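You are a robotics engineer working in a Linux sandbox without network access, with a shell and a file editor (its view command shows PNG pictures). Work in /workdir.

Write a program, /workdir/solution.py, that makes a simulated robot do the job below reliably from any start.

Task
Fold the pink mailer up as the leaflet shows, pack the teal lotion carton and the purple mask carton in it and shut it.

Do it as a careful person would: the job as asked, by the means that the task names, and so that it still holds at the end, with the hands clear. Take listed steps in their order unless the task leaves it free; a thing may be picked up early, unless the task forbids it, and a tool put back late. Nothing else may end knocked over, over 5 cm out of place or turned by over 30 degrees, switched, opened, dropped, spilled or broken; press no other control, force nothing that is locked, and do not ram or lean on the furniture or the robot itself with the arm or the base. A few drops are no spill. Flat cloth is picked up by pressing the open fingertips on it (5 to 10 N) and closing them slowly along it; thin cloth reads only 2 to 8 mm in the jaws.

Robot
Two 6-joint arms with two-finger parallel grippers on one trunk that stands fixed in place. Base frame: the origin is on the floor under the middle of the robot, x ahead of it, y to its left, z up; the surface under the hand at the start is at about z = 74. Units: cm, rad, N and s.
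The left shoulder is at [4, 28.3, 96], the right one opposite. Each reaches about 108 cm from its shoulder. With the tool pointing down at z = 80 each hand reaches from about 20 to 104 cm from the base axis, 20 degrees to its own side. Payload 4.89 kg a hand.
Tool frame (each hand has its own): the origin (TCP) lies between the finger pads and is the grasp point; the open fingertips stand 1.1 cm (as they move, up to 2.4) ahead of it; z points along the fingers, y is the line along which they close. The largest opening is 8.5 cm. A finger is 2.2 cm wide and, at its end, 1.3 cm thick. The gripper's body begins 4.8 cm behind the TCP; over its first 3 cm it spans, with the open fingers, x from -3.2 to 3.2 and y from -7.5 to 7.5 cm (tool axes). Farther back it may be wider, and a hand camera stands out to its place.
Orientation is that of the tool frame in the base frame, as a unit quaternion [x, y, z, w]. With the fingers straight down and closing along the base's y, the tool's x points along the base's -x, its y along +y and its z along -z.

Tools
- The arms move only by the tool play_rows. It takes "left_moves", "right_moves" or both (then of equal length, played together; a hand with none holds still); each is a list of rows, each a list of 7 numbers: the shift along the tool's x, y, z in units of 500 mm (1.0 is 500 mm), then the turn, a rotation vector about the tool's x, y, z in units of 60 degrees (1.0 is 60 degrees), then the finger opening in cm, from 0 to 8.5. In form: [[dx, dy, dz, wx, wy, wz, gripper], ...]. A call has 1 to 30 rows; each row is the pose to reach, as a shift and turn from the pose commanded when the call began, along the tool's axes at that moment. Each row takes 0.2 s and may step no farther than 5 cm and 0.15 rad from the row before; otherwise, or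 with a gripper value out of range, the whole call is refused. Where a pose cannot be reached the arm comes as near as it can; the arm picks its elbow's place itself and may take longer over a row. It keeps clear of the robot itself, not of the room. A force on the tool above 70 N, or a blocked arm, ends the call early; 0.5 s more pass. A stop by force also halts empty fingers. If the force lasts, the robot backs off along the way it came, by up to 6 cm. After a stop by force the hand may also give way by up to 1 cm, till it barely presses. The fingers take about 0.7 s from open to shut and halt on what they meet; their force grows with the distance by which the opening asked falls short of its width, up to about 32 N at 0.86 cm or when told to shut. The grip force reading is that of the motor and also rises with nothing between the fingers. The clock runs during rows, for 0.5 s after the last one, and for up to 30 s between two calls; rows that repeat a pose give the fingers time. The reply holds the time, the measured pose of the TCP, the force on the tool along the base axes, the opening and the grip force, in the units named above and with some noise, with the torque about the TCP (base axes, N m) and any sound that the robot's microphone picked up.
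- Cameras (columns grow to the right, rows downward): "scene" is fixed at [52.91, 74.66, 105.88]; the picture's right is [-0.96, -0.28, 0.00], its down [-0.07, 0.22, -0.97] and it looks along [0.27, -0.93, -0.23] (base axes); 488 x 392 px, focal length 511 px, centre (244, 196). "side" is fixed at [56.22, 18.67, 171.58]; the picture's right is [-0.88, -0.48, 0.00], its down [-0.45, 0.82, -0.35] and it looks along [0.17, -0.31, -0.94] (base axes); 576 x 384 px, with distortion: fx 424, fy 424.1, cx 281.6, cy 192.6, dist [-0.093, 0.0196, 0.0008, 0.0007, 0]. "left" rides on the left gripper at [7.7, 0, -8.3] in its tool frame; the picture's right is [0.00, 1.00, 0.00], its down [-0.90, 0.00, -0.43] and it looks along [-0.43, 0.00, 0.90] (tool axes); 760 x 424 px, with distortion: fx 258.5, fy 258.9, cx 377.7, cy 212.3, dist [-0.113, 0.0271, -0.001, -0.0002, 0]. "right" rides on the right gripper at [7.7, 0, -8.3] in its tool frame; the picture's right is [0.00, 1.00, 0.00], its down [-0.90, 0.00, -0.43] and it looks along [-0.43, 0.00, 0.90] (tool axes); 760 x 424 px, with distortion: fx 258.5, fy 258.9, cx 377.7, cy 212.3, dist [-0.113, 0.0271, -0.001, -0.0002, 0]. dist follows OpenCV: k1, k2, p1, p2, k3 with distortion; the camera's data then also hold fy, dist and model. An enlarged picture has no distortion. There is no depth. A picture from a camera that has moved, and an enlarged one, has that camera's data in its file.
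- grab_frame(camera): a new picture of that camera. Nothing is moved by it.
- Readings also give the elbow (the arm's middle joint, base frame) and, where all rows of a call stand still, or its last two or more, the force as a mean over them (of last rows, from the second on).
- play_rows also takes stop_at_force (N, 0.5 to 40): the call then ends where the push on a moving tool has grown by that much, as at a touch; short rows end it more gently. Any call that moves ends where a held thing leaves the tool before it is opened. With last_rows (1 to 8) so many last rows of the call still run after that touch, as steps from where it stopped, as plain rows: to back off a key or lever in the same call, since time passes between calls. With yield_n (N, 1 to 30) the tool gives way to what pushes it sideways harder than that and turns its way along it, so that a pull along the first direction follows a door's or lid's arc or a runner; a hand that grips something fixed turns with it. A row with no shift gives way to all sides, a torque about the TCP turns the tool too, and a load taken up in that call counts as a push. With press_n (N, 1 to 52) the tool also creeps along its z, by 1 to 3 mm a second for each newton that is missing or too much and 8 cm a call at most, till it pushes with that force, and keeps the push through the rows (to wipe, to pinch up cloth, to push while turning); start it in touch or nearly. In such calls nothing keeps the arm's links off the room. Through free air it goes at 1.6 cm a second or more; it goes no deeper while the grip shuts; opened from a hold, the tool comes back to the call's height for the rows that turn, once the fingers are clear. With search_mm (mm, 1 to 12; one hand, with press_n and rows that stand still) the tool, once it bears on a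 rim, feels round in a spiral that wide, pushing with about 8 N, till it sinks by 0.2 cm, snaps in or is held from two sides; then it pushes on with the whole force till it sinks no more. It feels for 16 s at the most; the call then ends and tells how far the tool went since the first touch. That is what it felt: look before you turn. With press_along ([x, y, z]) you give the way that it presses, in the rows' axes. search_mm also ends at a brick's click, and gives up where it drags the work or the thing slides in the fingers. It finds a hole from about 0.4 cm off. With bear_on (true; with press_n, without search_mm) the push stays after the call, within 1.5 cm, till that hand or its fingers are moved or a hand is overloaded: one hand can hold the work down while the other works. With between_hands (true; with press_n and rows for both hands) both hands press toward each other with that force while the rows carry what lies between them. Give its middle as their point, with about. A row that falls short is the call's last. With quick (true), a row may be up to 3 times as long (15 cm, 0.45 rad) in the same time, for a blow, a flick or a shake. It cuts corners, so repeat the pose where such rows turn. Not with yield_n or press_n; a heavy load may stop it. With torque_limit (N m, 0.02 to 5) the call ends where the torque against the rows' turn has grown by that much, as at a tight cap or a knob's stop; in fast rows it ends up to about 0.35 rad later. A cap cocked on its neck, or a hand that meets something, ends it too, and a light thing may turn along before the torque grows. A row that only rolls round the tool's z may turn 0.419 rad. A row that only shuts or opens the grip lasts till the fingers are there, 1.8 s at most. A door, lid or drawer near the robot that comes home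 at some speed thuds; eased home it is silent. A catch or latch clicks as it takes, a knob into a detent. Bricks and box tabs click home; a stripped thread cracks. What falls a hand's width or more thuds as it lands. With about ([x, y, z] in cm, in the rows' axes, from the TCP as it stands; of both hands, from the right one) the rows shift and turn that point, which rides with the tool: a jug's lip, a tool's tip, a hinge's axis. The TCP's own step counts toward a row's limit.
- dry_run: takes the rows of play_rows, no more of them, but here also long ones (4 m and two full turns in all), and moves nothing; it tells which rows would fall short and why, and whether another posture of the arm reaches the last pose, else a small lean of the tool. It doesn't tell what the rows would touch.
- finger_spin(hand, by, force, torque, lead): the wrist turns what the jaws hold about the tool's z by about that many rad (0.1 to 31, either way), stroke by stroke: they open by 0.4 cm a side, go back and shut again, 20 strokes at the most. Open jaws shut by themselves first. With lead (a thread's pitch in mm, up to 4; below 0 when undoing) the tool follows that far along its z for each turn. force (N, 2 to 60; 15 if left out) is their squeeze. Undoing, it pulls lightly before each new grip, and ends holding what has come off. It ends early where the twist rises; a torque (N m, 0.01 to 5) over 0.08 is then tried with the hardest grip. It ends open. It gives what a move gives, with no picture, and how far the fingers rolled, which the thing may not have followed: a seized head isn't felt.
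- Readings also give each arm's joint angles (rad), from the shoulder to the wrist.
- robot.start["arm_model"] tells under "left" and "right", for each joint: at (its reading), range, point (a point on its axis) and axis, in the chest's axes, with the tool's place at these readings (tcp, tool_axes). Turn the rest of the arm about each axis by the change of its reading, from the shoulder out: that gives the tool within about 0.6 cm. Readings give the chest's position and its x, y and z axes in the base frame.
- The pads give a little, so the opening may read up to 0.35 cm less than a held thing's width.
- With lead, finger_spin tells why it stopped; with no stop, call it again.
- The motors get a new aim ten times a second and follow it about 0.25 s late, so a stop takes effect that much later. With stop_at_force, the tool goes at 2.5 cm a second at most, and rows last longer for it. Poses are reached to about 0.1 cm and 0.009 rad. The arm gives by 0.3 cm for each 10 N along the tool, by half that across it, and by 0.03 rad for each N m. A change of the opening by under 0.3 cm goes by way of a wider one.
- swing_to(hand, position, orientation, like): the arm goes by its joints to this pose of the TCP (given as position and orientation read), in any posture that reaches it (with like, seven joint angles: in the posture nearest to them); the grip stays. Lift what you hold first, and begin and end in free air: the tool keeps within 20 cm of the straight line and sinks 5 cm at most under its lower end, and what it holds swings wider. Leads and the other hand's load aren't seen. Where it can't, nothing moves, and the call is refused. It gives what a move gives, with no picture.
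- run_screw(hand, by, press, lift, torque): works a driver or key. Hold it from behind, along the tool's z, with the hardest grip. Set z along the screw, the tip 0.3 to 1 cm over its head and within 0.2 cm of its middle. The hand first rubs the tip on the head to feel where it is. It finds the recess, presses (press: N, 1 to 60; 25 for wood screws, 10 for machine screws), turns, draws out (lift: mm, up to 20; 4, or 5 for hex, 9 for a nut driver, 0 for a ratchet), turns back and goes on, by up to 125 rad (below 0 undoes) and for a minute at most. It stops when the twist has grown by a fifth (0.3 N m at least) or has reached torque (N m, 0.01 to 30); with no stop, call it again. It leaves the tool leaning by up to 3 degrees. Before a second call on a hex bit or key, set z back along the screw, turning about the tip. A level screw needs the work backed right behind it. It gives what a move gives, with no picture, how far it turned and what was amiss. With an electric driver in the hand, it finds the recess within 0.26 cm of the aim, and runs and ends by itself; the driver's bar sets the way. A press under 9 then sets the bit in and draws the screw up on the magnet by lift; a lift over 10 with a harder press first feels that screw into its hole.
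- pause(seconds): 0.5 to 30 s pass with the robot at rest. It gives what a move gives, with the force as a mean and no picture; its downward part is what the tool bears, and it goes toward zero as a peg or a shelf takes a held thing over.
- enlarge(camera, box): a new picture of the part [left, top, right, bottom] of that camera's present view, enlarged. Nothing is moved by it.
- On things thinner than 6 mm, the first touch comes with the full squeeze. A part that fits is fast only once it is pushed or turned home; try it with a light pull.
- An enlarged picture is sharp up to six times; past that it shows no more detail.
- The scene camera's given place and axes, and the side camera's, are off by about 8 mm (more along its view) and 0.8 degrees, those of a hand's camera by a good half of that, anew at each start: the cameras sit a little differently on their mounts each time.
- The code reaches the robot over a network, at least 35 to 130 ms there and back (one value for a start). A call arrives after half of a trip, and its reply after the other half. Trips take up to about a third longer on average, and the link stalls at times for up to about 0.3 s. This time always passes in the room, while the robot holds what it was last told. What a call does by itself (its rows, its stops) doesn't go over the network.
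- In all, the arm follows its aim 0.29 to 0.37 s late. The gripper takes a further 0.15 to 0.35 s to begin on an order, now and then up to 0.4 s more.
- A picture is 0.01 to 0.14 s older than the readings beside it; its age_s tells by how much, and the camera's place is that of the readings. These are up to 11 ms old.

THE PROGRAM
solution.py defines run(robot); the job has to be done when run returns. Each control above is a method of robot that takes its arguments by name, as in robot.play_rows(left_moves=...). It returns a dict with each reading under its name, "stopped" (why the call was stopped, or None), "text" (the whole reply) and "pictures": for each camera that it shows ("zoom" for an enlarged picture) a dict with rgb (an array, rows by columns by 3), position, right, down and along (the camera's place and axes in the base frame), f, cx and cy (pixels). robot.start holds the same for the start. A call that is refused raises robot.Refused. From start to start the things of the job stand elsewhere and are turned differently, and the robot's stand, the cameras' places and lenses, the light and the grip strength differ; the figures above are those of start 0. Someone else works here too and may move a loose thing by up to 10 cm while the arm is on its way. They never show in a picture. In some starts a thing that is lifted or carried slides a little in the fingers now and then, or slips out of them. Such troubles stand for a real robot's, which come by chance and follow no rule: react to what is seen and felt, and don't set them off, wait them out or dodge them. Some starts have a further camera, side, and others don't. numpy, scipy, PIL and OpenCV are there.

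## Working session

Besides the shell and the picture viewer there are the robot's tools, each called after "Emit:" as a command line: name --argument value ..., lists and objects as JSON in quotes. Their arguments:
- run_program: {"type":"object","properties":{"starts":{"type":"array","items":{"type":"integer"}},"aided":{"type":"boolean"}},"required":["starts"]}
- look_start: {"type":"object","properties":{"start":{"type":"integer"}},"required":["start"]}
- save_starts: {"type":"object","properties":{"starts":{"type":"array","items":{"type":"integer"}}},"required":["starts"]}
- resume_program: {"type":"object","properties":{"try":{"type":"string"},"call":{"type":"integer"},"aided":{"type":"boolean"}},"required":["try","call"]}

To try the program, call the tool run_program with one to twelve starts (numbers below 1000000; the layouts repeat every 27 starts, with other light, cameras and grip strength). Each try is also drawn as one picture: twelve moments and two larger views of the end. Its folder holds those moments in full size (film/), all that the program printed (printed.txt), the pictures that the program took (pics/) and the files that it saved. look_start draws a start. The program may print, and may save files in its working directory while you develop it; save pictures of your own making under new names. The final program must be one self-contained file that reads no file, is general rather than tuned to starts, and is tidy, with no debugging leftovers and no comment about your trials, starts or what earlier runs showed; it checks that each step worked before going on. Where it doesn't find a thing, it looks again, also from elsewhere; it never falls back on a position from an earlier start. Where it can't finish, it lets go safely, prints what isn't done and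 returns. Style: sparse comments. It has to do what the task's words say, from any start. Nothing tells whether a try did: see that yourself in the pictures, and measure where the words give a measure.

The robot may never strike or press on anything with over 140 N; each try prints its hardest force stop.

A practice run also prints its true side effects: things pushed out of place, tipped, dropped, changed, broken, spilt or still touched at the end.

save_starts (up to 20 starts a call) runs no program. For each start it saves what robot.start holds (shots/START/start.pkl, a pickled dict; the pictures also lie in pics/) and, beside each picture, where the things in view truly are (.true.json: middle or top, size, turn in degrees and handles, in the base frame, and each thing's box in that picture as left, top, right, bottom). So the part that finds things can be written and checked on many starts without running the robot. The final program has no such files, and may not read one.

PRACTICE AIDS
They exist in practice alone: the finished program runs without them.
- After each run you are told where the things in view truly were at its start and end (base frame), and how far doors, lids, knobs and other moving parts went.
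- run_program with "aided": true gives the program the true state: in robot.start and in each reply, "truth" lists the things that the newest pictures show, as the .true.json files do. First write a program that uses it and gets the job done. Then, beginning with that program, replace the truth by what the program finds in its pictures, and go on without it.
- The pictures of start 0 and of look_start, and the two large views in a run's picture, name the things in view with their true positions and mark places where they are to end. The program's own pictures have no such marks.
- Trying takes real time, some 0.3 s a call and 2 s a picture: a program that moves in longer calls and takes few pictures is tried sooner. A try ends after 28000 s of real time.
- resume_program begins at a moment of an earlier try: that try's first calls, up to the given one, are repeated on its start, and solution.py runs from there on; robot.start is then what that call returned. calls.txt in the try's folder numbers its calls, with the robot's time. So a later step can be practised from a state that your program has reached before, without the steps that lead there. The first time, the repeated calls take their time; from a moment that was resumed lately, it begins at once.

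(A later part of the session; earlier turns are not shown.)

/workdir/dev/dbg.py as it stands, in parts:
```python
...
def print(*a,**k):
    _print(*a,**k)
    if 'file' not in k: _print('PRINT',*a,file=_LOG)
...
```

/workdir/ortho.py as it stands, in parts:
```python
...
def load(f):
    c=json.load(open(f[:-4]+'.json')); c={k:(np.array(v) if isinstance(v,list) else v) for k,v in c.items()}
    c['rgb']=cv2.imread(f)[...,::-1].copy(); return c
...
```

```bash
cd /workdir && sed -n 340,660p dev/job.py; cat dev/dbg.py; cat lg.sh
```

```text
        def stroke():
            self.clear_way()
            self.slide()

        if not in_place():
            self.persist('slide the blank to the edge', stroke, in_place, 12)

    def carry(self):
        """Carry the mailer by its upright tuck flap to where its front wall overhangs the table."""
        arms, box, goal = self.arms, place_of(self.mailer), self.spot
        side = -1 if box.origin[1] > 0 else 1
        hand, turn = HAND[side], wrap(goal.yaw - box.yaw)
        if abs(turn) > 150 and turn * side > 0:
            turn -= 360 * side
        rolls = [wrap(box.yaw + k) for k in (0, 180)]
        R = rz(min(rolls, key=lambda r: max(abs(r), abs(r + turn)) - .3 * side * r)) @ DOWN
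        flap = MAILER.point(self.mailer, 'flap', 0, 26.5)
        arms.go(hand, shifted(arms.aim[hand], 6 * UP), tip(flap + 6 * UP, R, OPEN), tip(flap + 1 * UP, R, OPEN))
        arms.ease(hand, tip(flap - 3.2 * UP, R, OPEN))
        self.pinch(hand)
        held = box.local(arms.aim[hand][0])
        way = [(Place(goal.origin, box.yaw + turn * t).at(*held) + 1.2 * UP, rz(turn * t) @ R, SHUT) for t in np.linspace(0, 1, 2 + int(abs(turn) / 16))]
        arms.go(hand, shifted(arms.aim[hand], 1.2 * UP), *way, shifted(way[-1], -1.2 * UP), step=1.6, turn=.1, settle=1, carrying=True)
        self.mailer.update(state_of(goal))
        arms.grip(hand, OPEN)
        arms.shift(hand, 7 * UP)

    def put_in_place(self, depth=3.5, angle=9):
        def in_place():
            off = place_of(self.mailer).origin - self.spot.origin
            return abs(off[0]) < depth and abs(off[1]) < 3.5 and abs(wrap(self.mailer['yaw'] - self.spot.yaw)) < angle

        if not in_place():
            self.persist('carry the mailer into place', self.carry, lambda: self.locate() and in_place(), 4)
        return place_of(self.mailer)

    # Holding

    def pinch(self, hand):
        if not .1 < self.arms.grip(hand, SHUT) < .7:
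            raise Trouble('the card is not between the fingers')

    def hold_front(self, side, slack=3., height=2.8, opening=4.5):
        """The hand opposite the working side pinches the front wall and presses the box down."""
        box = self.put_in_place()
        arms, frame, hand = self.arms, box.on(side), HAND[-side]
        pose = (*tip(frame.at(-2.7, -5.15, height), frame.tool(180, 30, -90), 4.5)[:2], opening)
        pose = swung(pose, box.at(0, -5.15, .12), box.dir(1, 0, 0), slack)
        lean = frame.dir(0, -6.1 * cos(min(self.mailer['front'] + slack, 90)), 0)
        arms.go(hand, shifted(backed(pose, 10), frame.dir(0, -1, 0)), shifted(backed(pose, 5), lean), step=2.5)
        arms.ease(hand, shifted(backed(pose, 2), lean), pose)
        self.pinch(hand)
        arms.bear(hand, 14)
        return self.confirm(HAND[side]).on(side)

    def hold_top(self, side):
        """Two fingertips press on a side wall's outer edge, clear of the lid."""
        arms, frame, hand = self.arms, self.put_in_place().on(side), HAND[side]
        pose = tip(frame.at(9.45, -1.2, 6.2), frame.tool(0, 18, 90), 5)
        arms.go(hand, shifted(pose, frame.dir(4, 0, 8)), shifted(pose, .8 * UP), step=2.5, settle=1)
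        arms.bear(hand, 20)
        return self.confirm(HAND[-side]).on(-side)

    def let_go(self, hand, opening=4.5):
        self.arms.grip(hand, opening)
        self.arms.go(hand, backed(self.arms.aim[hand], 9), step=2.5)

    # Folding

    def fold_wall(self, wall):
        """Lift the near wall where it overhangs the table and crease it well past upright."""
        arms, side = self.arms, -1 if self.mailer['y'] > 0 else 1
        pusher, holder = HAND[side], HAND[-side]
        length, x, low, overlap, turn = (21.45, -4.5, 56, 2.4, 180) if wall == 'back' else (6.05, -6.3, 35, 1.8, 0)
        frame = Place(place_of(self.mailer).origin, self.mailer['yaw'] - turn, side)
        hold = against(frame.at(-13.4, 2.3, CARD), UP, frame.tool(180, 56, 90))
        arms.go(holder, shifted(hold, 10 * UP), shifted(hold, 1 * UP), settle=1)
        arms.bear(holder, 22)
        frame = Place(self.confirm(pusher).origin, self.mailer['yaw'] - turn, side)

        def push(angle, radius):
            normal = frame.dir(0, -sin(angle), -cos(angle))
            point = frame.at(x, -5.15 - radius * cos(angle), .12 + radius * sin(angle)) + normal * .12
            return against(point, normal, frame.tool(-90, np.interp(angle, [35, 80, 95, 150], [35, low, low, 35])))

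        far = length - overlap + .9
        under = shifted(push(0, far), -(1.45 * overlap + 1.2) * UP)
        before = shifted(under, frame.dir(0, -3.5, 0))
        arms.go(pusher, shifted(before, 14 * UP), before, settle=1)
        arms.ease(pusher, under)
        arms.go(pusher, *[push(a, far) for a in (0, 15, 30, 45, 60, 75, 85)], *[push(a, 4.4) for a in range(90, 140, 8)], step=1.4)
        arms.go(pusher, push(165, 4.4), step=.4)
        arms.wait(10)
        arms.go(pusher, *[push(a, 4.4) for a in np.linspace(165, 70, 6)], backed(push(70, 4.4), 6), step=1.2)
        arms.go(holder, shifted(arms.aim[holder], .8 * UP), shifted(arms.aim[holder], 2 * UP), backed(arms.aim[holder], 12))

    def raise_wall(self, wall):
        def fold():
            if wall == 'front':
                self.put_in_place(.7, 4)
            elif not self.mailer.get(wall):
                self.bring_to_edge()
            self.fold_wall(wall)

        def upright():
            ears = {f'{h} {wall} ear': -12 for h in HANDS}
            self.locate(*[{wall: a, **ears} for a in (88, 70, 45)], {wall: 0, **dict.fromkeys(ears, 0)})
            return self.mailer[wall] > 80

        self.persist(f'fold the {wall} wall up', fold, upright)

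    def fold_ears(self, frame):
        arms, hand = self.arms, HAND[frame.side]

        def push(end, angle, radius=3.2):
            normal = frame.dir(sin(angle), end * cos(angle), 0)
            point = frame.at(8.49 + radius * cos(angle), end * (5.3 - radius * sin(angle)), 2.7) + normal * .12
            if end < 0:
                return against(point, normal, frame.tool(-20, 12))
            toward, lean, roll = (np.interp(angle, [-40, 20, 60, 100, 140], v) for v in
                                  ([0, 0, -30, -60, -70], [42, 40, 28, 20, 20], [90, 90, 60, 25, 0]))
            return against(point, normal, frame.tool(toward, lean, roll))

        start = shifted(push(1, -30), frame.dir(0, 2, 0))
        outside = shifted(start, frame.dir(6, 0, 2))
        arms.go(hand, shifted(outside, frame.dir(3, -6, 6)), outside, start, step=2.5)
        arms.go(hand, *[push(1, a) for a in np.linspace(-30, 152, 13)], step=.8)
        arms.wait(5)
        arms.go(hand, *[push(1, a) for a in (140, 120, 100, 80)], shifted(push(1, 75), frame.dir(2, 0, 0)), step=1.2)
        start = shifted(push(-1, -30), frame.dir(0, -2, 0))
        arms.go(hand, shifted(arms.aim[hand], frame.dir(0, -2, 7)), shifted(start, 7 * UP), start, step=2.5)
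        arms.go(hand, *[push(-1, a) for a in np.linspace(-30, 152, 13)], step=.8)
        arms.wait(5)
        out = shifted(push(-1, 75), frame.dir(1.5, 0, 0))
        arms.go(hand, *[push(-1, a) for a in (140, 120, 100, 80)], out, shifted(out, frame.dir(2, 0, 7)), step=1.5)

    def turn_ears_in(self, side):
        def fold():
            self.fold_ears(self.hold_front(side))
            self.let_go(HAND[-side])

        def folded():
            self.locate(*[on_side(side, {'front ear': a, 'back ear': b}) for a in (85, 20) for b in (85, 20)])
            return min(self.mailer[f'{HAND[side]} {wall} ear'] for wall in ('front', 'back')) > 60

        self.persist(f'fold the {HAND[side]} ears in', fold, folded)

    def right_back_wall(self, frame):
        """Push the lid from behind until the back wall stands upright."""
        arms, hand = self.arms, HAND[frame.side]

        def push(angle):
            normal = frame.dir(0, sin(angle), -cos(angle))
            return against(frame.at(10.8, 5.15 + 11 * cos(angle), 11 * sin(angle)) + normal * .12, normal, frame.tool(0, 50, 90))

        outside = frame.dir(5, 0, 2)
        arms.go(hand, shifted(push(58), outside), push(58), *[push(a) for a in (70, 80, 90, 96)], step=2.5, settle=1)
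        arms.go(hand, push(80), shifted(push(80), outside), step=2.5)

    def roll_side(self, frame):
        """Raise the side wall, roll its inner wall over and press the tab into its slot."""
        arms, hand, holder = self.arms, HAND[frame.side], HAND[-frame.side]

        def lead(x, z, lean, grip):
            """Pose with the tip of the finger nearer the box at (x, z)."""
            R = rotv(np.cross(UP, frame.dir(1, 0, 0)) * np.radians(lean)) @ frame.tool(-90, 10)
            return tip(frame.at(x, -.6, z) + frame.dir(cos(lean), 0, -sin(lean)) * (grip / 2 + .375), R, grip)

        def raising(angle):
            lean, grip = np.interp(angle, [20, 90], [45, 28]), np.interp(angle, [45, 90], [0, 5.5])
            return lead(8.82 + 10.2 * cos(angle) + .5 * sin(angle), .12 + 10.2 * sin(angle) - .3 * cos(angle), lean, grip)

        def tucking(angle):
            lean, first = np.interp(angle, [0, 90, 135, 170], [28, 22, 12, 0]), min(angle, 90)
            gap = .12 + .375 * abs(cos(angle + lean))
            x = 8.82 - .68 * sin(first) - 4.1 * sin(angle) + gap * cos(angle)
            z = 6.22 + .68 * cos(first) + 4.1 * cos(angle) + gap * sin(angle)
            return lead(x, z + np.interp(angle, [150, 180], [.2, 1.]), lean, 5.5 if angle < 70 else min(5.5, (9.05 - x) / cos(lean) - .375))

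        level = (*arms.pose(holder), SHUT)
        pivot = frame.at(-8.9 if self.mailer.get(holder + ' outer') else -21.5, 0, 0)
        tilt = np.degrees(5.6 / np.linalg.norm(frame.at(21.6, 0, 0) - pivot))
        half, full = (swung(level, pivot, np.cross(frame.dir(1, 0, 0), UP), a) for a in (tilt / 2, tilt))
        under = lead(19.4, 2.5, 45, SHUT)
        outside = shifted(under, frame.dir(5.5, 0, 0))
        arms.go(hand, shifted(outside, 8 * UP), outside)
        arms.go(holder, half, full, step=.6, settle=1)
        arms.go(hand, under, step=1.5)
        arms.go(holder, half, level, step=.6)
        arms.bear(holder, 16)
        arms.go(hand, *[raising(a) for a in range(20, 91, 10)], step=1.2)
        arms.clicked = False
        for part in ((15, 30, 45), (60, 75, 90), (105, 120, 135), (145, 155), (165, 172), (180,)):
            arms.go(hand, *[tucking(a) for a in part], step=.5, settle=2)
        arms.grip(hand, .4)
        arms.shift(hand, -1.5 * UP, step=.3, settle=2)
        arms.grip(hand, 3)
        arms.shift(hand, 8 * UP, step=2)

    def lock_side(self, side):
        def roll():
            frame = self.hold_front(side)
            if not self.mailer.get(HAND[-side] + ' outer'):
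                self.right_back_wall(frame)
            self.roll_side(frame)
            self.let_go(HAND[-side])

        def locked():
            others = [(0, 0, 0), (40, 0, 0), (50, 40, 40), (75, 50, 50)]
            self.locate(on_side(side, ROLLED), *[on_side(side, dict(zip(ROLLED, angles))) for angles in others])
            return self.mailer[HAND[side] + ' inner'] == ROLLED['inner']

        self.persist(f'lock the {HAND[side]} side wall', roll, locked)

    def fold_wing(self, frame):
        arms, hand = self.arms, HAND[frame.side]

        def push(angle, radius=4.3):
            normal = frame.dir(sin(angle), cos(angle), 0)
            point = frame.at(7.7 + radius * cos(angle), np.interp(angle, [100, 170], [4.8, 5.6]) - radius * sin(angle), 11.6) + normal * .12
            toward, lean, roll = (np.interp(angle, [0, 20, 60, 100, 150], v) for v in
                                  ([0, 0, -25, -60, -85], [50, 46, 34, 26, 28], [90, 90, 60, 25, 0]))
            return against(point, normal, frame.tool(toward, lean, roll))

        start = shifted(push(0), frame.dir(0, 2.6, 0))
        outside = shifted(start, frame.dir(5, 0, 2))
        arms.go(hand, shifted(outside, frame.dir(3, -4, 4)), outside, start, step=2.5)
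        for part in np.linspace(0, 180, 18).reshape(6, 3):
            arms.go(hand, *[push(a) for a in part], step=.8)
        arms.wait(4)
        out = shifted(push(85), frame.dir(2, 0, 0))
        arms.go(hand, *[push(a) for a in (160, 140, 120, 100, 85)], out, shifted(out, frame.dir(4, -3, 5)), step=1.2)

    def turn_wing_in(self, side):
        name = HAND[side] + ' wing'

        def fold():
            self.fold_wing(self.hold_front(side, -1.5, 3.9, 2.8))
            self.let_go(HAND[-side], 2.5)

        self.persist(f'fold the {name} in', fold, lambda: self.locate(*[{name: a} for a in (96, 60, 25, 0)]) and self.mailer[name] > 84)

    def fold_flap(self, frame):
        arms, hand = self.arms, HAND[frame.side]
        pinch = tip(frame.at(1.5, 5.2, 18.4), frame.tool(0, 0, 90), 7)
        arms.go(hand, shifted(pinch, frame.dir(8, -4, 8)), shifted(pinch, 6 * UP), pinch, step=2.5, settle=1)
        self.pinch(hand)
        way = [swung(arms.aim[hand], frame.at(0, 5.2, 16.2), frame.on(1).dir(1, 0, 0), a) for a in np.linspace(0, 96, 13)]
        arms.go(hand, *way, turn=.1)
        arms.wait(8)
        arms.go(hand, *way[:6:-1], turn=.1)
        self.let_go(hand, 5)

    def shut_lid(self, frame):
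        arms, hand = self.arms, HAND[frame.side]

        def jaws(lid, flap=None, lean=0.):
            """One fingertip on the lid behind the flap's crease, the other on the flap or wide open."""
            crease = vec(5.3 - 9.96 * sin(lid), 6.22 + 9.96 * cos(lid))
            back, grip = crease + vec(2.4 * sin(lid) + .12 * cos(lid), .12 * sin(lid) - 2.4 * cos(lid)), OPEN
            if flap is not None:
                a = lid + flap
                span = back - crease - vec(.12 * cos(a) - 3.4 * sin(a), .12 * sin(a) + 3.4 * cos(a))
                lean, grip = np.degrees(np.arctan2(span[1], span[0])), np.linalg.norm(span)
            return tip(frame.at(0, *(back - grip / 2 * vec(cos(lean), sin(lean)))), frame.tool(-90, lean, 90), grip)

        start = jaws(-10, lean=-10)
        arms.go(hand, shifted(arms.aim[hand], 6 * UP), shifted(start, 9 * UP), start, step=2.5)
        arms.go(hand, *[jaws(a, lean=-12) for a in range(0, 51, 10)], step=.8)
        for part in ((45, 60, 75), (90, 100, 110)):
            arms.go(hand, *[jaws(50, a) for a in part], step=.5, turn=.07, settle=1)
        arms.go(hand, jaws(55, 110), jaws(60, 110), jaws(65, 108), step=.5, turn=.07, settle=1)
        arms.go(hand, jaws(66, lean=20), *[jaws(a, lean=10) for a in (72, 80, 86, 91)], step=.5, turn=.07)
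        arms.wait(10)
        arms.go(hand, shifted(arms.aim[hand], 2 * UP), shifted(arms.aim[hand], 10 * UP), step=1)

    def close(self):
        def shut():
            side = 1 if self.mailer['y'] > 0 else -1
            frame = self.hold_top(side)
            self.fold_flap(frame)
            self.shut_lid(frame)
            self.arms.go(HAND[side], shifted(self.arms.aim[HAND[side]], UP), shifted(self.arms.aim[HAND[side]], 8 * UP), step=1)

        def is_shut():
            self.locate(*[{'lid': a, 'flap': b} for a, b in ((90, 88), (75, 80), (50, 55), (25, 55), (0, 55), (0, 0))])
            return self.mailer['lid'] > 84

        self.persist('shut the lid', shut, is_shut)

    def steps(self):
        yield 'find the things', self.survey
        for wall in ('back', 'front'):
            yield f'fold the {wall} wall up', lambda: self.raise_wall(wall)
        for side in (1, -1):
            yield f'fold the {HAND[side]} ears in', lambda: self.turn_ears_in(side)
        for side in (-1, 1):
            yield f'lock the {HAND[side]} side wall', lambda: self.lock_side(side)
        for carton in (TEAL, PURPLE):
            yield f'pack the {carton.name}', lambda: self.pack(carton)
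        for side in (1, -1):
            yield f'fold the {HAND[side]} wing in', lambda: self.turn_wing_in(side)
        yield 'shut the lid', self.close


def run(robot):
    job = Job(robot)
    steps = job.steps()
    for what, step in steps:
        try:
            step()
        except (Trouble, robot.Refused) as trouble:
            print(f'Stopped: {trouble}. Not done: ' + ', '.join([what] + [later for later, _ in steps]) + '.')
            job.retreat()
            return
    print('The mailer is folded, packed and shut.')


# ---- debug layer
import sys as _sys, pickle as _pickle, time as _time
np.set_printoptions(precision=2, suppress=True, linewidth=170)
_LOG=open('log.txt','w',buffering=1); _T={}; _CALLS=[0]
_SH={'front wall':'F','back wall':'B','lid':'L','tuck flap':'T','right front ear':'rfe','left front ear':'lfe','right back ear':'rbe','left back ear':'lbe','right outer wall':'ro','left outer wall':'lo','right wall top':'rt','left wall top':'lt','right inner wall':'ri','left inner wall':'li','left lid wing':'lw','right lid wing':'rw'}
_ME={'front':'F','back':'B','lid':'L','flap':'T','right front ear':'rfe','left front ear':'lfe','right back ear':'rbe','left back ear':'lbe','right outer':'ro','left outer':'lo','right top':'rt','left top':'lt','right inner':'ri','left inner':'li','left wing':'lw','right wing':'rw'}
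def _log(*a): print(*a,file=_LOG)
def _truth(r):
    t=r.get('truth') or []
    if isinstance(t,dict): t=t.get('things',t)
    return {x['name'].replace('pink mailer ',''):x for x in t}
def _tstr(T):
    m=T.get('pink mailer')
    return (f"{m['centre']} {m['yaw']:.0f} t{m['tilt']:.0f} " if m else '')+' '.join(f"{s}={T[k]['now']:.0f}" for k,s in _SH.items() if k in T and abs(T[k]['now'])>.9)
def _cstr(T): return ' '.join(f"{k[:4]}{v['centre']}{v['yaw']:.0f}t{v['tilt']:.0f}" for k,v in T.items() if 'carton' in k)
def _where():
    f=_sys._getframe(2)
    while f and not isinstance(f.f_locals.get('self'),Job): f=f.f_back
    return f'{f.f_code.co_name}:{f.f_lineno}' if f else '?'
class _Spy:
    def __init__(s,r): s._r=r; s.start=r.start; s.Refused=r.Refused
    def __getattr__(s,n):
        def call(**k):
            _CALLS[0]+=1; r=getattr(s._r,n)(**k); T=_truth(r)
            if n=='grab_frame': _T.update(T)
            elif n=='dry_run': _log(f'#{_CALLS[0]} dry',_where(),*k,r['text'][:110].replace('\n',' '))
            elif n!='enlarge':
                w=_where(); f=' '.join(f"{h[0]}F{np.round(r.get(h+'_mean force',r[h+'_ft_force']),0)}g{r[h+'_opening']:.2f}" for h in HANDS)
                z=' '.join(f"{h[0]}{np.round(r[h+'_position'],1)}" for h in HANDS if h+'_moves' in k)
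                _log(f"#{_CALLS[0]} t{r['time']:.0f} {w} {z} {f} | {_tstr(T)}",_cstr(T) if w[:3] in('pic','par','put') else '',r.get('heard') or '',('STOP '+r['stopped'][:90]) if r['stopped'] else '',*[x[:60] for x in r if 'reach' in x])
            return r
        return call
_fit=fit; _Q=[]
def fit(shape,views,guess,spread,*a,**k):
    st,q=_fit(shape,views,guess,spread,*a,**k); _Q.append(round(q,2)); return st,q
def _mstr(m): return f"[{m['x']:.2f} {m['y']:.2f}] {wrap(m['yaw']):.1f} "+' '.join(f"{s}={m[k]:.0f}" for k,s in _ME.items() if abs(m.get(k,0))>.9)
def _wrap(name,after):
    old=getattr(Job,name)
    def new(self,*a,**k):
        _Q.clear(); t=_time.time(); r=old(self,*a,**k); after(self,r,a,_time.time()-t); return r
    setattr(Job,name,new)
def _m(self,r,a,dt):
    _log(f'  SEE {r} n{len(a[0])} q{_Q} {dt:.1f}s',_mstr(self.mailer),'\n   TRUE',_tstr(_T))
def _c(self,r,a,dt):
    c=self.cartons[a[0]]; t=_T.get(a[0].name,{})
    _log(f"  SEE {a[0].colour} {r} q{_Q} [{c['x']:.2f} {c['y']:.2f}] {c['yaw']:.1f} TRUE",t.get('centre'),t.get('yaw'))
_wrap('see_mailer',_m); _wrap('see_carton',_c)
_wrap('survey',lambda s,r,a,dt:_log('  SURVEY',_Q,_mstr(s.mailer),'edge',round(s.edge,2),'centre',s.spot.origin[1],*[c.mount for c in s.cameras.values()]))
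_print=print
def print(*a,**k):
    _print(*a,**k)
    if 'file' not in k: _print('PRINT',*a,file=_LOG)
def _save(job,k):
    d={n:v for n,v in job.__dict__.items() if n in('top','mailer','edge','clutter')}
    d['cams']={h:(c.mount,c.white) for h,c in job.cameras.items()}; d['cartons']={c.colour:v for c,v in job.cartons.items()}
    d['spot']=job.spot and (job.spot.origin,job.reversed.origin); _pickle.dump(d,open(f'job{k}.pkl','wb'))
_run=run
def run(robot):
    steps=Job.steps
    def some(job):
        if RESUME:
            d=_pickle.loads(RESUME); cams=d.pop('cams'); job.__dict__.update(d)
            for h,(m,w) in cams.items(): job.cameras[h].mount,job.cameras[h].white=m,w
            job.cartons={c:d['cartons'][c.colour] for c in (TEAL,PURPLE) if c.colour in d['cartons']}
            job.spot,job.reversed=Place(d['spot'][0],-90),Place(d['spot'][1],90); job.locate()
        for k,(what,step) in enumerate(steps(job)):
            if FIRST<=k<=LAST:
                _save(job,k); _log(f'=== step {k} {what} after call {_CALLS[0]}'); yield what,step
        _save(job,LAST+1)
    Job.steps=some
    _run(_Spy(robot))
#!/bin/bash
# lg.sh [pattern] [run dir] -> filtered log of the latest run
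d=${2:-$(ls -d /workdir/runs/* | tail -1)}; echo $d; grep -E "${1:-.}" $d/log.txt | cut -c1-${W:-210}
```

View /workdir/runs/034_start17/film.png

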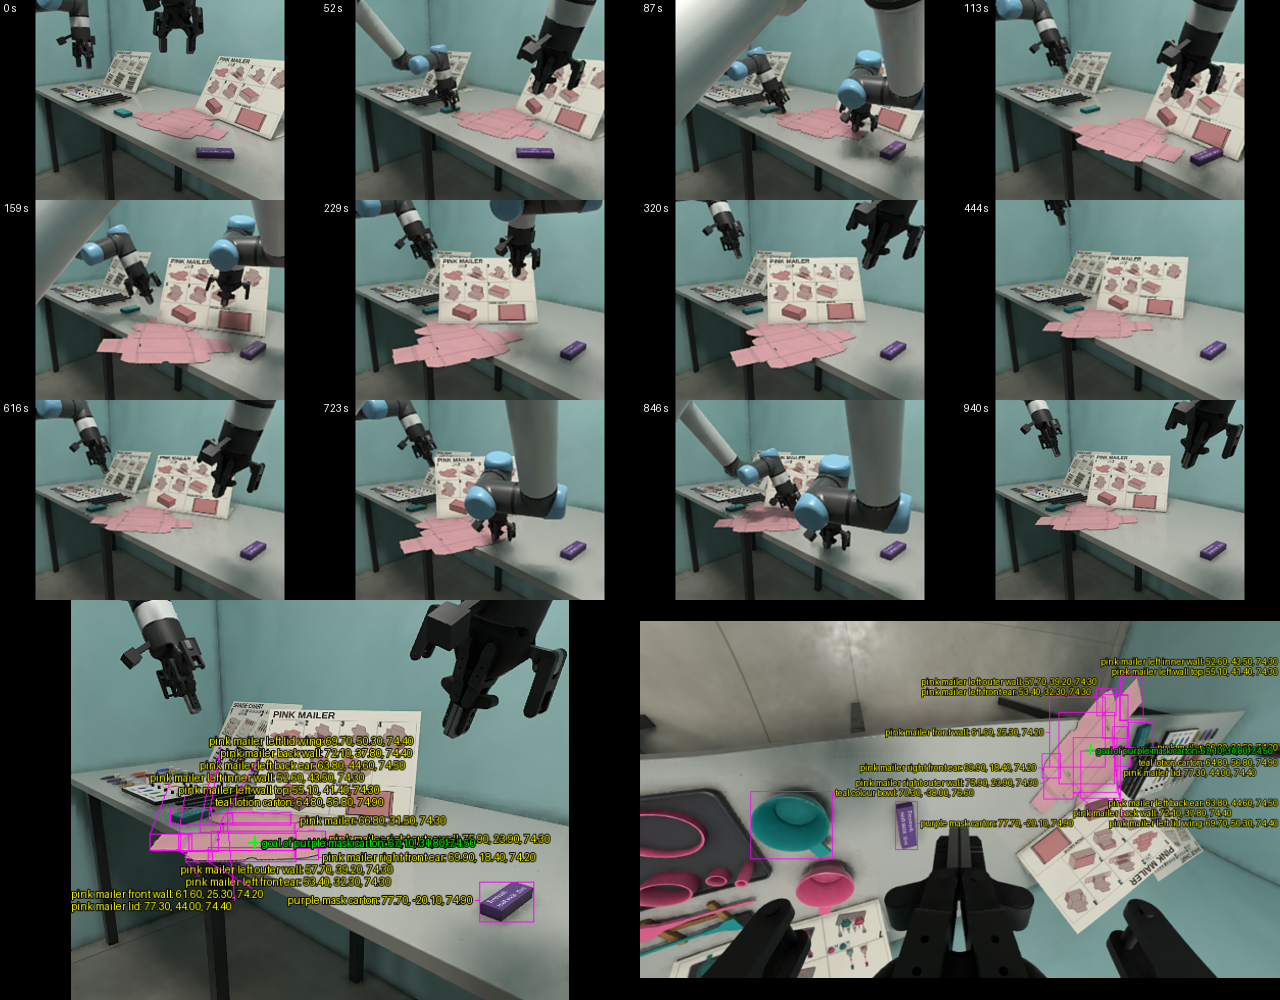

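```bash
cd /workdir && W=200 ./lg.sh 'slide|PRINT' | head -60
```

```text
/workdir/runs/034_start17
#45 t84 slide:838 l[75.5 33.6 79.5] r[80.9 -4.5 79.4] lF[ 0.  0. -0.]g0.01 rF[0. 0. 0.]g0.00 | [79.0, 14.4, 74.3] -81 t1 rw=1   
#46 t86 slide:839 l[76.2 32.8 77.1] r[81.6 -3.7 77. ] lF[ 0.  0. -0.]g0.01 rF[0. 0. 0.]g0.00 | [79.0, 14.4, 74.4] -81 t0 ro=-1 rw=1   
#49 t91 slide:842 l[62.9 26.1 76.8] r[68.8 -9.7 76.8] lF[ 5.  3. 14.]g0.01 rF[10.  6. 24.]g0.00 | [69.0, 9.6, 74.3] -79 t0 lo=-2 ri=1   
#50 t93 slide:844 l[62.8 26.  86.3] r[68.4 -9.6 85.5] lF[-0. -0. -0.]g0.01 rF[ 0. -1.  0.]g0.00 | [68.7, 9.5, 74.3] -79 t1 lo=-1   
#56 t101 slide:838 l[84.8 18.6 78.5] r[70.8 -9.5 78. ] lF[ 0. -0. -0.]g0.01 rF[ 0.  0. -0.]g0.00 | [68.7, 9.5, 74.3] -79 t1 L=-1 T=1 lo=-1 rw=1   
#57 t103 slide:839 l[85.4 18.  77. ] r[71.2 -9.1 76.9] lF[-1.  1.  2.]g0.01 rF[-1. -1.  3.]g0.00 | [68.7, 9.6, 74.2] -80 t0 T=2 ro=-1 rw=1   
#60 t107 slide:842 l[78.9 14.6 76.9] r[ 65.1 -12.   76.8] lF[ 4.  4. 11.]g0.01 rF[ 8.  3. 22.]g0.00 | [63.8, 6.9, 74.2] -78 t0 T=2 ro=-1 ri=1 rw=1   
#61 t108 slide:844 l[78.8 14.5 86.2] r[ 65.1 -11.9  85.5] lF[-1. -0. -0.]g0.01 rF[-1.  0. -0.]g0.00 | [63.7, 6.8, 74.3] -78 t1 L=-1 T=1 rw=1   
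PRINT move the purple mask carton aside: the right hand met something unexpected
#92 t150 slide:838 l[80.1 15.3 79.2] r[ 70.8 -14.4  79.2] lF[ 0.  0. -0.]g0.01 rF[-0. -0. -0.]g0.00 | [65.1, 3.8, 74.3] -70 t1 L=-1 T=1 rw=1   
#93 t153 slide:839 l[80.8 14.6 77.1] r[ 71.4 -13.7  77. ] lF[-0.  0.  1.]g0.01 rF[ 0.  0. -0.]g0.00 | [65.1, 3.8, 74.2] -70 t0 T=2 rw=1   
#96 t158 slide:842 l[69.8 20.2 76.7] r[83.9 -5.3 76.9] lF[ 9. -1. 21.]g0.01 rF[-0. -1.  0.]g0.00 | [61.2, 2.5, 74.2] -44 t0 T=2 rw=1   
#97 t159 slide:844 l[69.7 20.1 85.6] r[83.9 -5.4 86.9] lF[ 0. -0. -0.]g0.01 rF[ 1. -0. -0.]g0.00 | [61.0, 2.5, 74.3] -43 t1 L=-1 T=1 rw=1   
#103 t167 slide:838 l[76.1 20.1 77.9] r[ 73.9 -10.8  79.2] lF[-1. -0.  1.]g0.01 rF[ 0.  0. -0.]g0.00 | [62.6, 4.8, 74.3] -47 t1 L=-1 T=2 rw=1   
#104 t170 slide:839 l[76.3 19.9 77.2] r[ 74.5 -10.1  76.9] lF[-2. -0.  3.]g0.01 rF[0. 0. 0.]g0.00 | [62.9, 5.2, 74.3] -48 t0 L=-1 T=2 ro=-1   
PRINT slide the blank to the edge: the mailer has moved
#114 t184 slide:838 l[79.7 21.4 79.1] r[74.7 -9.2 79.2] lF[-1. -0.  2.]g0.01 rF[ 0.  0. -0.]g0.00 | [64.4, 7.2, 74.3] -51 t1 L=-1 T=2   
#115 t187 slide:839 l[79.8 21.3 78.5] r[75.4 -8.5 76.9] lF[-2.  0.  3.]g0.01 rF[ 0. -0.  0.]g0.00 | [64.7, 7.5, 74.3] -52 t0 L=-1 T=2 ro=-1   
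#118 t193 slide:842 l[64.5 26.2 76.7] r[85.2  5.8 76.7] lF[ 8.  1. 19.]g0.01 rF[-1.  0.  1.]g0.00 | [61.9, 5.6, 74.2] -25 t0 T=2 rw=1   
#119 t195 slide:844 l[64.3 26.2 85.8] r[85.3  5.8 86.7] lF[-0. -0.  0.]g0.01 rF[-0.  0.  0.]g0.00 | [61.8, 5.6, 74.3] -25 t1 L=-1 T=1 rw=1   
#125 t202 slide:838 l[73.2 20.8 78.3] r[63.1 -5.2 79. ] lF[-1. -1.  3.]g0.01 rF[ 0.  0. -0.]g0.00 | [61.9, 6.3, 74.3] -26 t1 L=-1 T=2 rw=1   
#126 t205 slide:839 l[73.4 20.6 77.7] r[63.8 -4.5 76.9] lF[-2. -1.  3.]g0.01 rF[-0.  0.  0.]g0.00 | [62.1, 6.6, 74.3] -27 t1 L=-1 T=2 rw=1   
#129 t210 slide:842 l[61.7 22.9 76.8] r[77.2  0.7 76.8] lF[ 8.  2. 17.]g0.01 rF[-1. -1.  2.]g0.00 | [55.6, 5.3, 74.1] -16 t0 T=2 rw=1   
#130 t212 slide:844 l[61.4 22.7 85.9] r[77.3  0.6 86.7] lF[ 1.  0. -0.]g0.01 rF[-1. -0. -1.]g0.00 | [55.4, 5.2, 74.3] -16 t1 L=-1 T=2 rw=1   
#136 t220 slide:838 l[60.8 28.5 78.4] r[72.6 -0.5 79. ] lF[-1. -1.  3.]g0.01 rF[ 0.  0. -0.]g0.00 | [55.7, 8.2, 74.3] -20 t1 L=-1 T=2 rw=1   
#137 t222 slide:839 l[61.  28.3 77.7] r[73.4  0.2 76.9] lF[-2. -1.  3.]g0.01 rF[ 0. -0.  1.]g0.00 | [55.8, 8.4, 74.3] -20 t0 L=-1 T=2 ro=-1 rw=1   
PRINT slide the blank to the edge: the mailer has moved
#147 t237 slide:838 l[63.2 31.3 79.3] r[72.6  1.5 79. ] lF[-0. -1.  1.]g0.01 rF[ 1. -0. -0.]g0.00 | [56.3, 11.1, 74.3] -24 t1 L=-1 T=2 rw=1   
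#148 t240 slide:839 l[63.4 31.1 78.7] r[73.3  2.2 76.9] lF[-2. -1.  3.]g0.01 rF[-0. -0.  1.]g0.00 | [56.4, 11.4, 74.3] -24 t0 L=-1 T=2 ro=-1 rw=1   
PRINT slide the blank to the edge: the mailer has moved
#158 t254 slide:838 l[65.5 33.7 79.2] r[72.6  3.3 79.1] lF[-0. -1.  2.]g0.01 rF[0. 0. 0.]g0.00 | [57.1, 14.3, 74.3] -28 t1 L=-1 T=2 rw=1   
#159 t256 slide:839 l[65.6 33.5 78.6] r[73.3  4.  76.9] lF[-2. -1.  3.]g0.01 rF[-0. -0.  1.]g0.00 | [57.2, 14.5, 74.3] -29 t0 L=-1 T=2 ro=-1   
PRINT slide the blank to the edge: the mailer has moved
#169 t271 slide:838 l[67.9 35.8 79.2] r[72.8  5.  79.1] lF[-0. -1.  1.]g0.01 rF[0. 0. 0.]g0.00 | [58.1, 17.2, 74.3] -33 t1 L=-1 T=2   
#170 t273 slide:839 l[68.1 35.6 78.6] r[73.5  5.8 76.9] lF[-2. -1.  3.]g0.01 rF[-0.  0.  1.]g0.00 | [58.2, 17.4, 74.3] -33 t0 L=-1 T=2 ro=-1   
PRINT slide the blank to the edge: the mailer has moved
#180 t288 slide:838 l[63.6 36.5 79.1] r[73.1  6.8 79.1] lF[ 0.  0. -0.]g0.01 rF[ 0.  0. -0.]g0.00 | [58.3, 17.4, 74.3] -33 t1 L=-1 T=2 rw=1   
#181 t291 slide:839 l[64.2 35.8 77.2] r[73.9  7.5 76.9] lF[-0. -0.  1.]g0.01 rF[-0. -0.  1.]g0.00 | [58.3, 17.4, 74.3] -33 t0 L=-1 T=2 ro=-1 rw=1   
#184 t295 slide:842 l[69.5 21.6 77.2] r[79.4 -6.1 76.8] lF[-0.  1.  2.]g0.01 rF[-2.  6. 14.]g0.00 | [61.7, 5.8, 74.3] -26 t0 L=-1 T=2 rw=1   
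#185 t297 slide:844 l[69.6 21.7 87. ] r[79.3 -6.3 85.9] lF[-1. -1.  0.]g0.01 rF[ 0. -0.  0.]g0.00 | [61.7, 5.7, 74.3] -26 t1 L=-1 T=2 rw=1   
#191 t304 slide:838 l[73.7 20.8 79.3] r[62.8 -5.6 78.3] lF[-1. -1.  2.]g0.01 rF[0. 0. 0.]g0.00 | [61.8, 6.1, 74.3] -26 t1 L=-1 T=2 rw=1   
#192 t306 slide:839 l[74.  20.6 78.6] r[63.4 -5.1 76.8] lF[-1. -1.  3.]g0.01 rF[-1. -1.  2.]g0.00 | [62.0, 6.4, 74.3] -27 t1 L=-1 T=2 rw=1   
#195 t311 slide:842 l[62.4 22.7 76.8] r[76.7 -0.2 77.1] lF[ 3.  3. 19.]g0.01 rF[-0.  0.  0.]g0.00 | [60.0, 4.6, 74.2] -16 t0 T=2 rw=1   
#196 t313 slide:844 l[62.1 22.7 86.1] r[76.8 -0.2 87.2] lF[-0. -0. -0.]g0.01 rF[-1.  0.  1.]g0.00 | [59.9, 4.6, 74.3] -16 t1 L=-1 T=2 rw=1   
PRINT fold the back wall up: could not slide the blank to the edge
#210 t328 slide:838 l[65.8 28.  79.3] r[62.8 -5.7 79.1] lF[-0. -1.  2.]g0.01 rF[ 0.  0. -0.]g0.00 | [60.2, 7.4, 74.3] -20 t1 L=-1 T=2 rw=1   
#211 t331 slide:839 l[66.1 27.7 78.7] r[63.5 -5.  77. ] lF[-2. -1.  3.]g0.01 rF[0. 0. 0.]g0.00 | [60.3, 7.7, 74.3] -20 t1 L=-1 T=2 rw=1   
PRINT slide the blank to the edge: the mailer has moved
#221 t344 slide:838 l[67.7 30.5 79.4] r[62.2 -3.1 79.1] lF[ 0. -0.  0.]g0.01 rF[ 0. -0.  0.]g0.00 | [60.7, 10.4, 74.3] -24 t1 L=-1 T=2 rw=1   
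#222 t346 slide:839 l[67.9 30.2 78.6] r[62.9 -2.4 77. ] lF[-1. -1.  3.]g0.01 rF[ 0. -0.  0.]g0.00 | [60.8, 10.7, 74.3] -24 t1 L=-2 T=2 rw=1   
#225 t350 slide:842 l[72.4 24.9 77.5] r[67.2 -7.1 76.7] lF[-1.  0. -0.]g0.01 rF[-3.  3.  8.]g0.00 | [61.1, 10.7, 74.3] -25 t1 L=-2 T=2   
#226 t351 slide:844 l[72.5 24.9 87.6] r[67.4 -7.1 86.5] lF[-0.  1. -0.]g0.01 rF[ 0. -1.  0.]g0.00 | [61.1, 10.7, 74.3] -25 t1 L=-1 T=2 rw=1   
#232 t358 slide:838 l[70.2 32.8 79.3] r[62.4 -0.3 78.8] lF[-1. -1.  3.]g0.01 rF[ 0.  0. -0.]g0.00 | [61.8, 13.3, 74.3] -28 t1 L=-2 T=2 rw=1   
#233 t361 slide:839 l[70.4 32.6 78.6] r[63.1  0.5 76.9] lF[-1. -1.  3.]g0.01 rF[-0. -0.  1.]g0.00 | [62.0, 13.7, 74.3] -29 t1 L=-2 T=2   
#236 t366 slide:842 l[74.  24.3 77.1] r[66.3 -7.1 76.7] lF[-1.  3.  3.]g0.01 rF[-1.  6. 10.]g0.00 | [62.0, 13.7, 74.3] -29 t1 L=-1 T=2 rw=1   
#237 t367 slide:844 l[74.1 24.  87.1] r[66.4 -7.3 86.2] lF[1. 0. 1.]g0.01 rF[-1. -0.  0.]g0.00 | [62.0, 13.7, 74.3] -29 t1 L=-2 T=2 rw=1   
#243 t375 slide:838 l[72.6 34.9 79.2] r[62.6  2.3 78.7] lF[-1. -1.  2.]g0.01 rF[ 0.  0. -0.]g0.00 | [62.8, 16.2, 74.3] -32 t1 L=-2 T=2   
#244 t377 slide:839 l[72.8 34.6 78.6] r[63.2  3.  76.8] lF[-2. -1.  3.]g0.01 rF[-1. -1.  1.]g0.00 | [63.0, 16.6, 74.3] -33 t1 L=-2 T=2   
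#247 t382 slide:842 l[75.2 23.6 77.3] r[65.3 -7.  76.7] lF[ 0. -0.  0.]g0.01 rF[-3.  8. 15.]g0.00 | [63.0, 16.6, 74.3] -33 t1 L=-2 T=2 rw=1   
```

```bash
cd /workdir && ls runs/034_start17/pics | head -400 | tr '\n' ' ' | cut -c1-1500; echo; sed -n 150,163p runs/034_start17/calls.txt | cut -c1-260; ls runs/034_start17/film
```

```text
000_left.json 000_left.png 000_right.json 000_right.png 000_scene.json 000_scene.png 000_side.json 000_side.png 002_left.json 002_left.png 003_right.json 003_right.png 006_left.json 006_left.png 007_right.json 007_right.png 010_left.json 010_left.png 011_right.json 011_right.png 014_left.json 014_left.png 015_right.json 015_right.png 019_left.json 019_left.png 033_left.json 033_left.png 034_right.json 034_right.png 039_right.json 039_right.png 053_left.json 053_left.png 054_right.json 054_right.png 059_left.json 059_left.png 060_right.json 060_right.png 065_left.json 065_left.png 066_right.json 066_right.png 072_left.json 072_left.png 073_right.json 073_right.png 078_left.json 078_left.png 079_right.json 079_right.png 084_right.json 084_right.png 092_left.json 092_left.png 093_right.json 093_right.png 096_right.json 096_right.png 109_left.json 109_left.png 110_right.json 110_right.png 115_left.json 115_left.png 116_right.json 116_right.png 121_left.json 121_left.png 122_right.json 122_right.png 128_left.json 128_left.png 129_right.json 129_right.png 134_left.json 134_left.png 135_right.json 135_right.png 140_left.json 140_left.png 141_right.json 141_right.png 146_left.json 146_left.png 147_right.json 147_right.png 153_left.json 153_left.png 154_right.json 154_right.png 158_left.json 158_left.png 159_right.json 159_right.png 165_left.json 165_left.png 166_right.json 166_right.png 171_left.json 171_left.png 172_right.json 172_right.png 177_left.json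 177_left.png 178_right.json 

150 239.7 s grab_frame
151 243.3 s play_rows
152 246.4 s play_rows
153 248.9 s play_rows
154 249.0 s grab_frame
155 249.2 s grab_frame
156 249.8 s dry_run
157 250.2 s dry_run
158 253.6 s play_rows
159 256.3 s play_rows
160 256.4 s grab_frame
161 256.5 s grab_frame
162 260.1 s play_rows
163 263.2 s play_rows
00_0s.png
01_52s.png
02_87s.png
03_113s.png
04_159s.png
05_229s.png
06_320s.png
07_444s.png
08_616s.png
09_723s.png
10_846s.png
11_940s.png
```

```bash
cd /workdir && grep -n "^#15[0-9]\|^#16[0-3]" runs/034_start17/log.txt | cut -c1-220; ls runs/034_start17/pics | grep png | sed -n 45,75p | tr '\n' ' '; cat mont.py
```

```text
174:#151 t243 retreat:663 l[61.5 33.  99.9] lF[ 0.  0. -0.]g0.01 rF[-2. -0.  6.]g0.00 | [56.4, 11.4, 74.3] -24 t0 L=-1 T=2 ro=-1 rw=1   
175:#152 t246 retreat:663 r[71.3  0.3 98.9] lF[-1. -1. -1.]g0.01 rF[-1. -0.  0.]g0.00 | [56.4, 11.4, 74.3] -24 t1 L=-1 T=2 rw=1   
176:#153 t249 stand_by:652 l[57.4 33.  98. ] r[ 57.6 -18.6  98. ] lF[ 0. -0. -0.]g0.01 rF[-1. -0. -0.]g0.00 | [56.4, 11.4, 74.3] -24 t1 L=-1 T=2 rw=1   
181:#156 dry choose_grasp:692 left_moves every row is in reach
182:#157 dry choose_grasp:692 right_moves every row is in reach
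183:#158 t254 slide:838 l[65.5 33.7 79.2] r[72.6  3.3 79.1] lF[-0. -1.  2.]g0.01 rF[0. 0. 0.]g0.00 | [57.1, 14.3, 74.3] -28 t1 L=-1 T=2 rw=1   
184:#159 t256 slide:839 l[65.6 33.5 78.6] r[73.3  4.  76.9] lF[-2. -1.  3.]g0.01 rF[-0. -0.  1.]g0.00 | [57.2, 14.5, 74.3] -29 t0 L=-1 T=2 ro=-1   
188:#162 t260 retreat:663 l[ 63.7  35.5 100. ] lF[ 1.  1. -1.]g0.01 rF[-1. -1.  6.]g0.00 | [57.2, 14.6, 74.3] -29 t0 L=-1 T=2 ro=-1 rw=1   
189:#163 t263 retreat:663 r[71.4  2.  99. ] lF[-0. -0.  0.]g0.01 rF[0. 1. 1.]g0.00 | [57.2, 14.6, 74.3] -29 t1 L=-1 T=2 rw=1   
153_left.png 154_right.png 158_left.png 159_right.png 165_left.png 166_right.png 171_left.png 172_right.png 177_left.png 178_right.png 183_left.png 184_right.png 190_left.png 191_right.png 195_left.png 196_right.png 202_left.png 203_right.png 207_left.png 208_right.png 214_left.png 215_right.png 219_left.png 220_right.png 226_left.png 227_right.png 231_left.png 232_right.png 237_left.png 238_right.png 240_left.png import sys,glob
from PIL import Image, ImageDraw
def mont(files,out,cols=3,w=None):
    ims=[Image.open(f).convert('RGB') for f in files]
    if w: ims=[i.resize((w,int(i.height*w/i.width)),Image.LANCZOS) for i in ims]
    W=max(i.width for i in ims);H=max(i.height for i in ims)
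    M=Image.new('RGB',(W*cols,H*((len(ims)+cols-1)//cols)))
    for k,(i,f) in enumerate(zip(ims,files)):
        ImageDraw.Draw(i).text((3,3),f.split('/')[-1][:-4],fill=(255,255,0))
        M.paste(i,(W*(k%cols),H*(k//cols)))
    M.save(out)
if __name__=='__main__':
    mont(sys.argv[3:],'/workdir/m.png',int(sys.argv[1]),int(sys.argv[2]) or None)
```

```bash
cd /workdir && P=runs/034_start17/pics; python3 mont.py 2 760 $P/158_left.png $P/159_right.png $P/171_left.png $P/172_right.png $P/183_left.png $P/184_right.png; for f in 158_left 171_left 183_left; do python3 -c "
import json;d=json.load(open('$P/$f.json'));print('$f',d['position'])"; done
```

```text
158_left [48.57, 35.65, 103.92]
171_left [48.64, 36.0, 104.58]
183_left [48.58, 36.04, 104.37]
```

View /workdir/m.png

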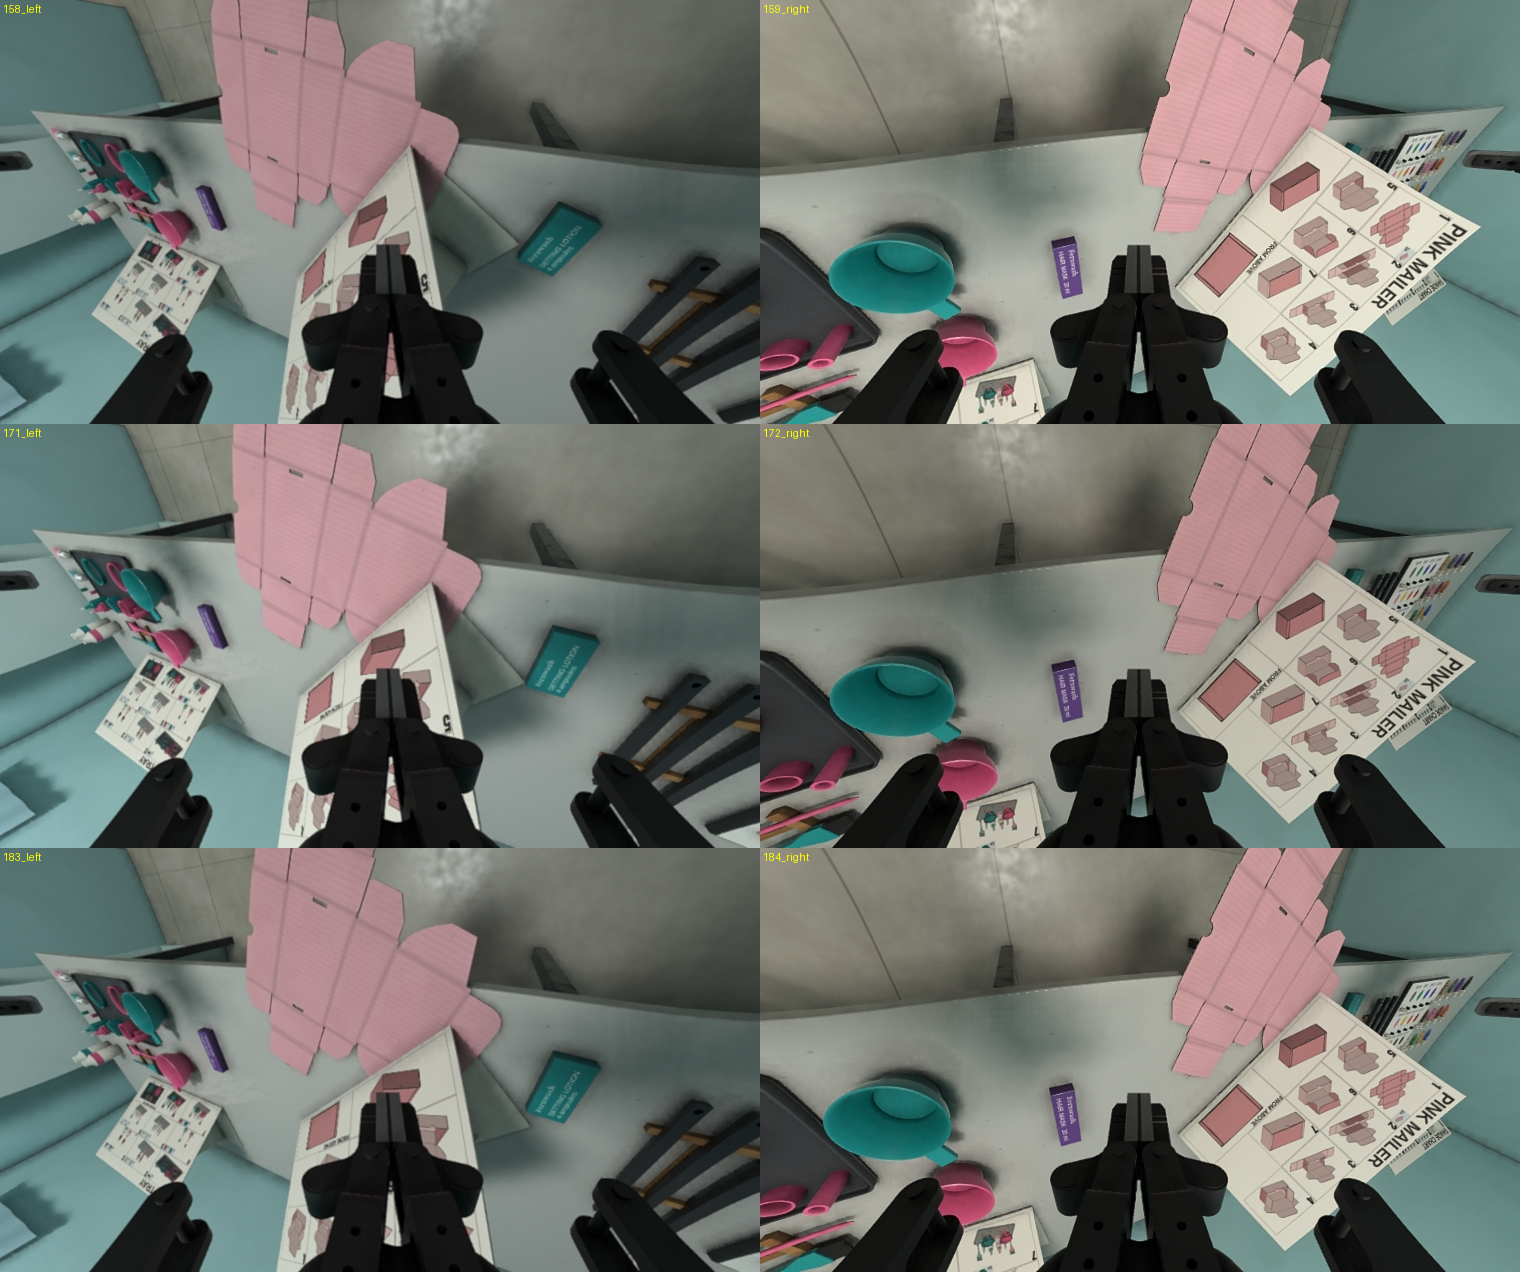

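```bash
cd /workdir && ls runs/034_start17 runs/033* runs/032*| head -60; cat runs/034_start17/printed.txt | tail -8 | cut -c1-300; python3 - <<'P'
import json
d=json.load(open('shots/17/pics/000_left.true.json')) if __import__('os').path.exists('shots/17/pics/000_left.true.json') else None
print(type(d))
import glob
print(glob.glob('shots/17/*'),glob.glob('shots/17/pics/*'))
P
cat lay.py
```

```text
runs/032_start5:
calls.txt
film
film.png
pics
printed.txt
solution.py

runs/033_start17:
calls.txt
film
film.png
job0.pkl
log.txt
pics
printed.txt
solution.py

runs/034_start17:
calls.txt
film
film.png
job0.pkl
job1.pkl
job2.pkl
job3.pkl
log.txt
pics
printed.txt
solution.py
slide the blank to the edge: the mailer has moved
slide the blank to the edge: the mailer has moved
slide the blank to the edge: the mailer has moved
slide the blank to the edge: the mailer has moved
slide the blank to the edge: the mailer has moved
slide the blank to the edge: the mailer has moved
fold the back wall up: the mailer is not found in the shape expected
Stopped: the mailer is not found in the shape expected. Not done: fold the back wall up, fold the front wall up.
<class 'dict'>
['shots/17/start.pkl', 'shots/17/pics'] ['shots/17/pics/000_scene.png', 'shots/17/pics/000_left.json', 'shots/17/pics/000_left.png', 'shots/17/pics/000_side.true.json', 'shots/17/pics/000_scene.json', 'shots/17/pics/000_scene.true.json', 'shots/17/pics/000_right.true.json', 'shots/17/pics/000_right.png', 'shots/17/pics/000_left.true.json', 'shots/17/pics/000_side.json', 'shots/17/pics/000_right.json', 'shots/17/pics/000_side.png']
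import json,glob
def things(s):
    T={}
    for f in glob.glob(f'/workdir/shots/{s}/pics/*.true.json'):
        for t in json.load(open(f))['things']: T[t['name']]=t
    return T
def layout(s):
    T=things(s%27)
    if 'teal colour bowl' in T: c=T['teal colour bowl']['centre']; return round(c[0]-12.3),round(c[1]+53)
    if 'bar rest' in T: c=T['bar rest']['centre']; return round(c[0]-20),round(c[1]-49)
    if 'pink colour bowl' in T: c=T['pink colour bowl']['centre']; return round(c[0]-29.3),round(c[1]+54)
    if 'clamp bar' in T: c=T['clamp bar']['centre']; return round(c[0]-20),5*round((c[1]-47)/5)
    return 53,0
```

```bash
cd /workdir && F=runs/034_start17/film; python3 mont.py 2 760 $F/00_0s.png $F/02_87s.png $F/03_113s.png $F/04_159s.png
```

```text
(no output)
```

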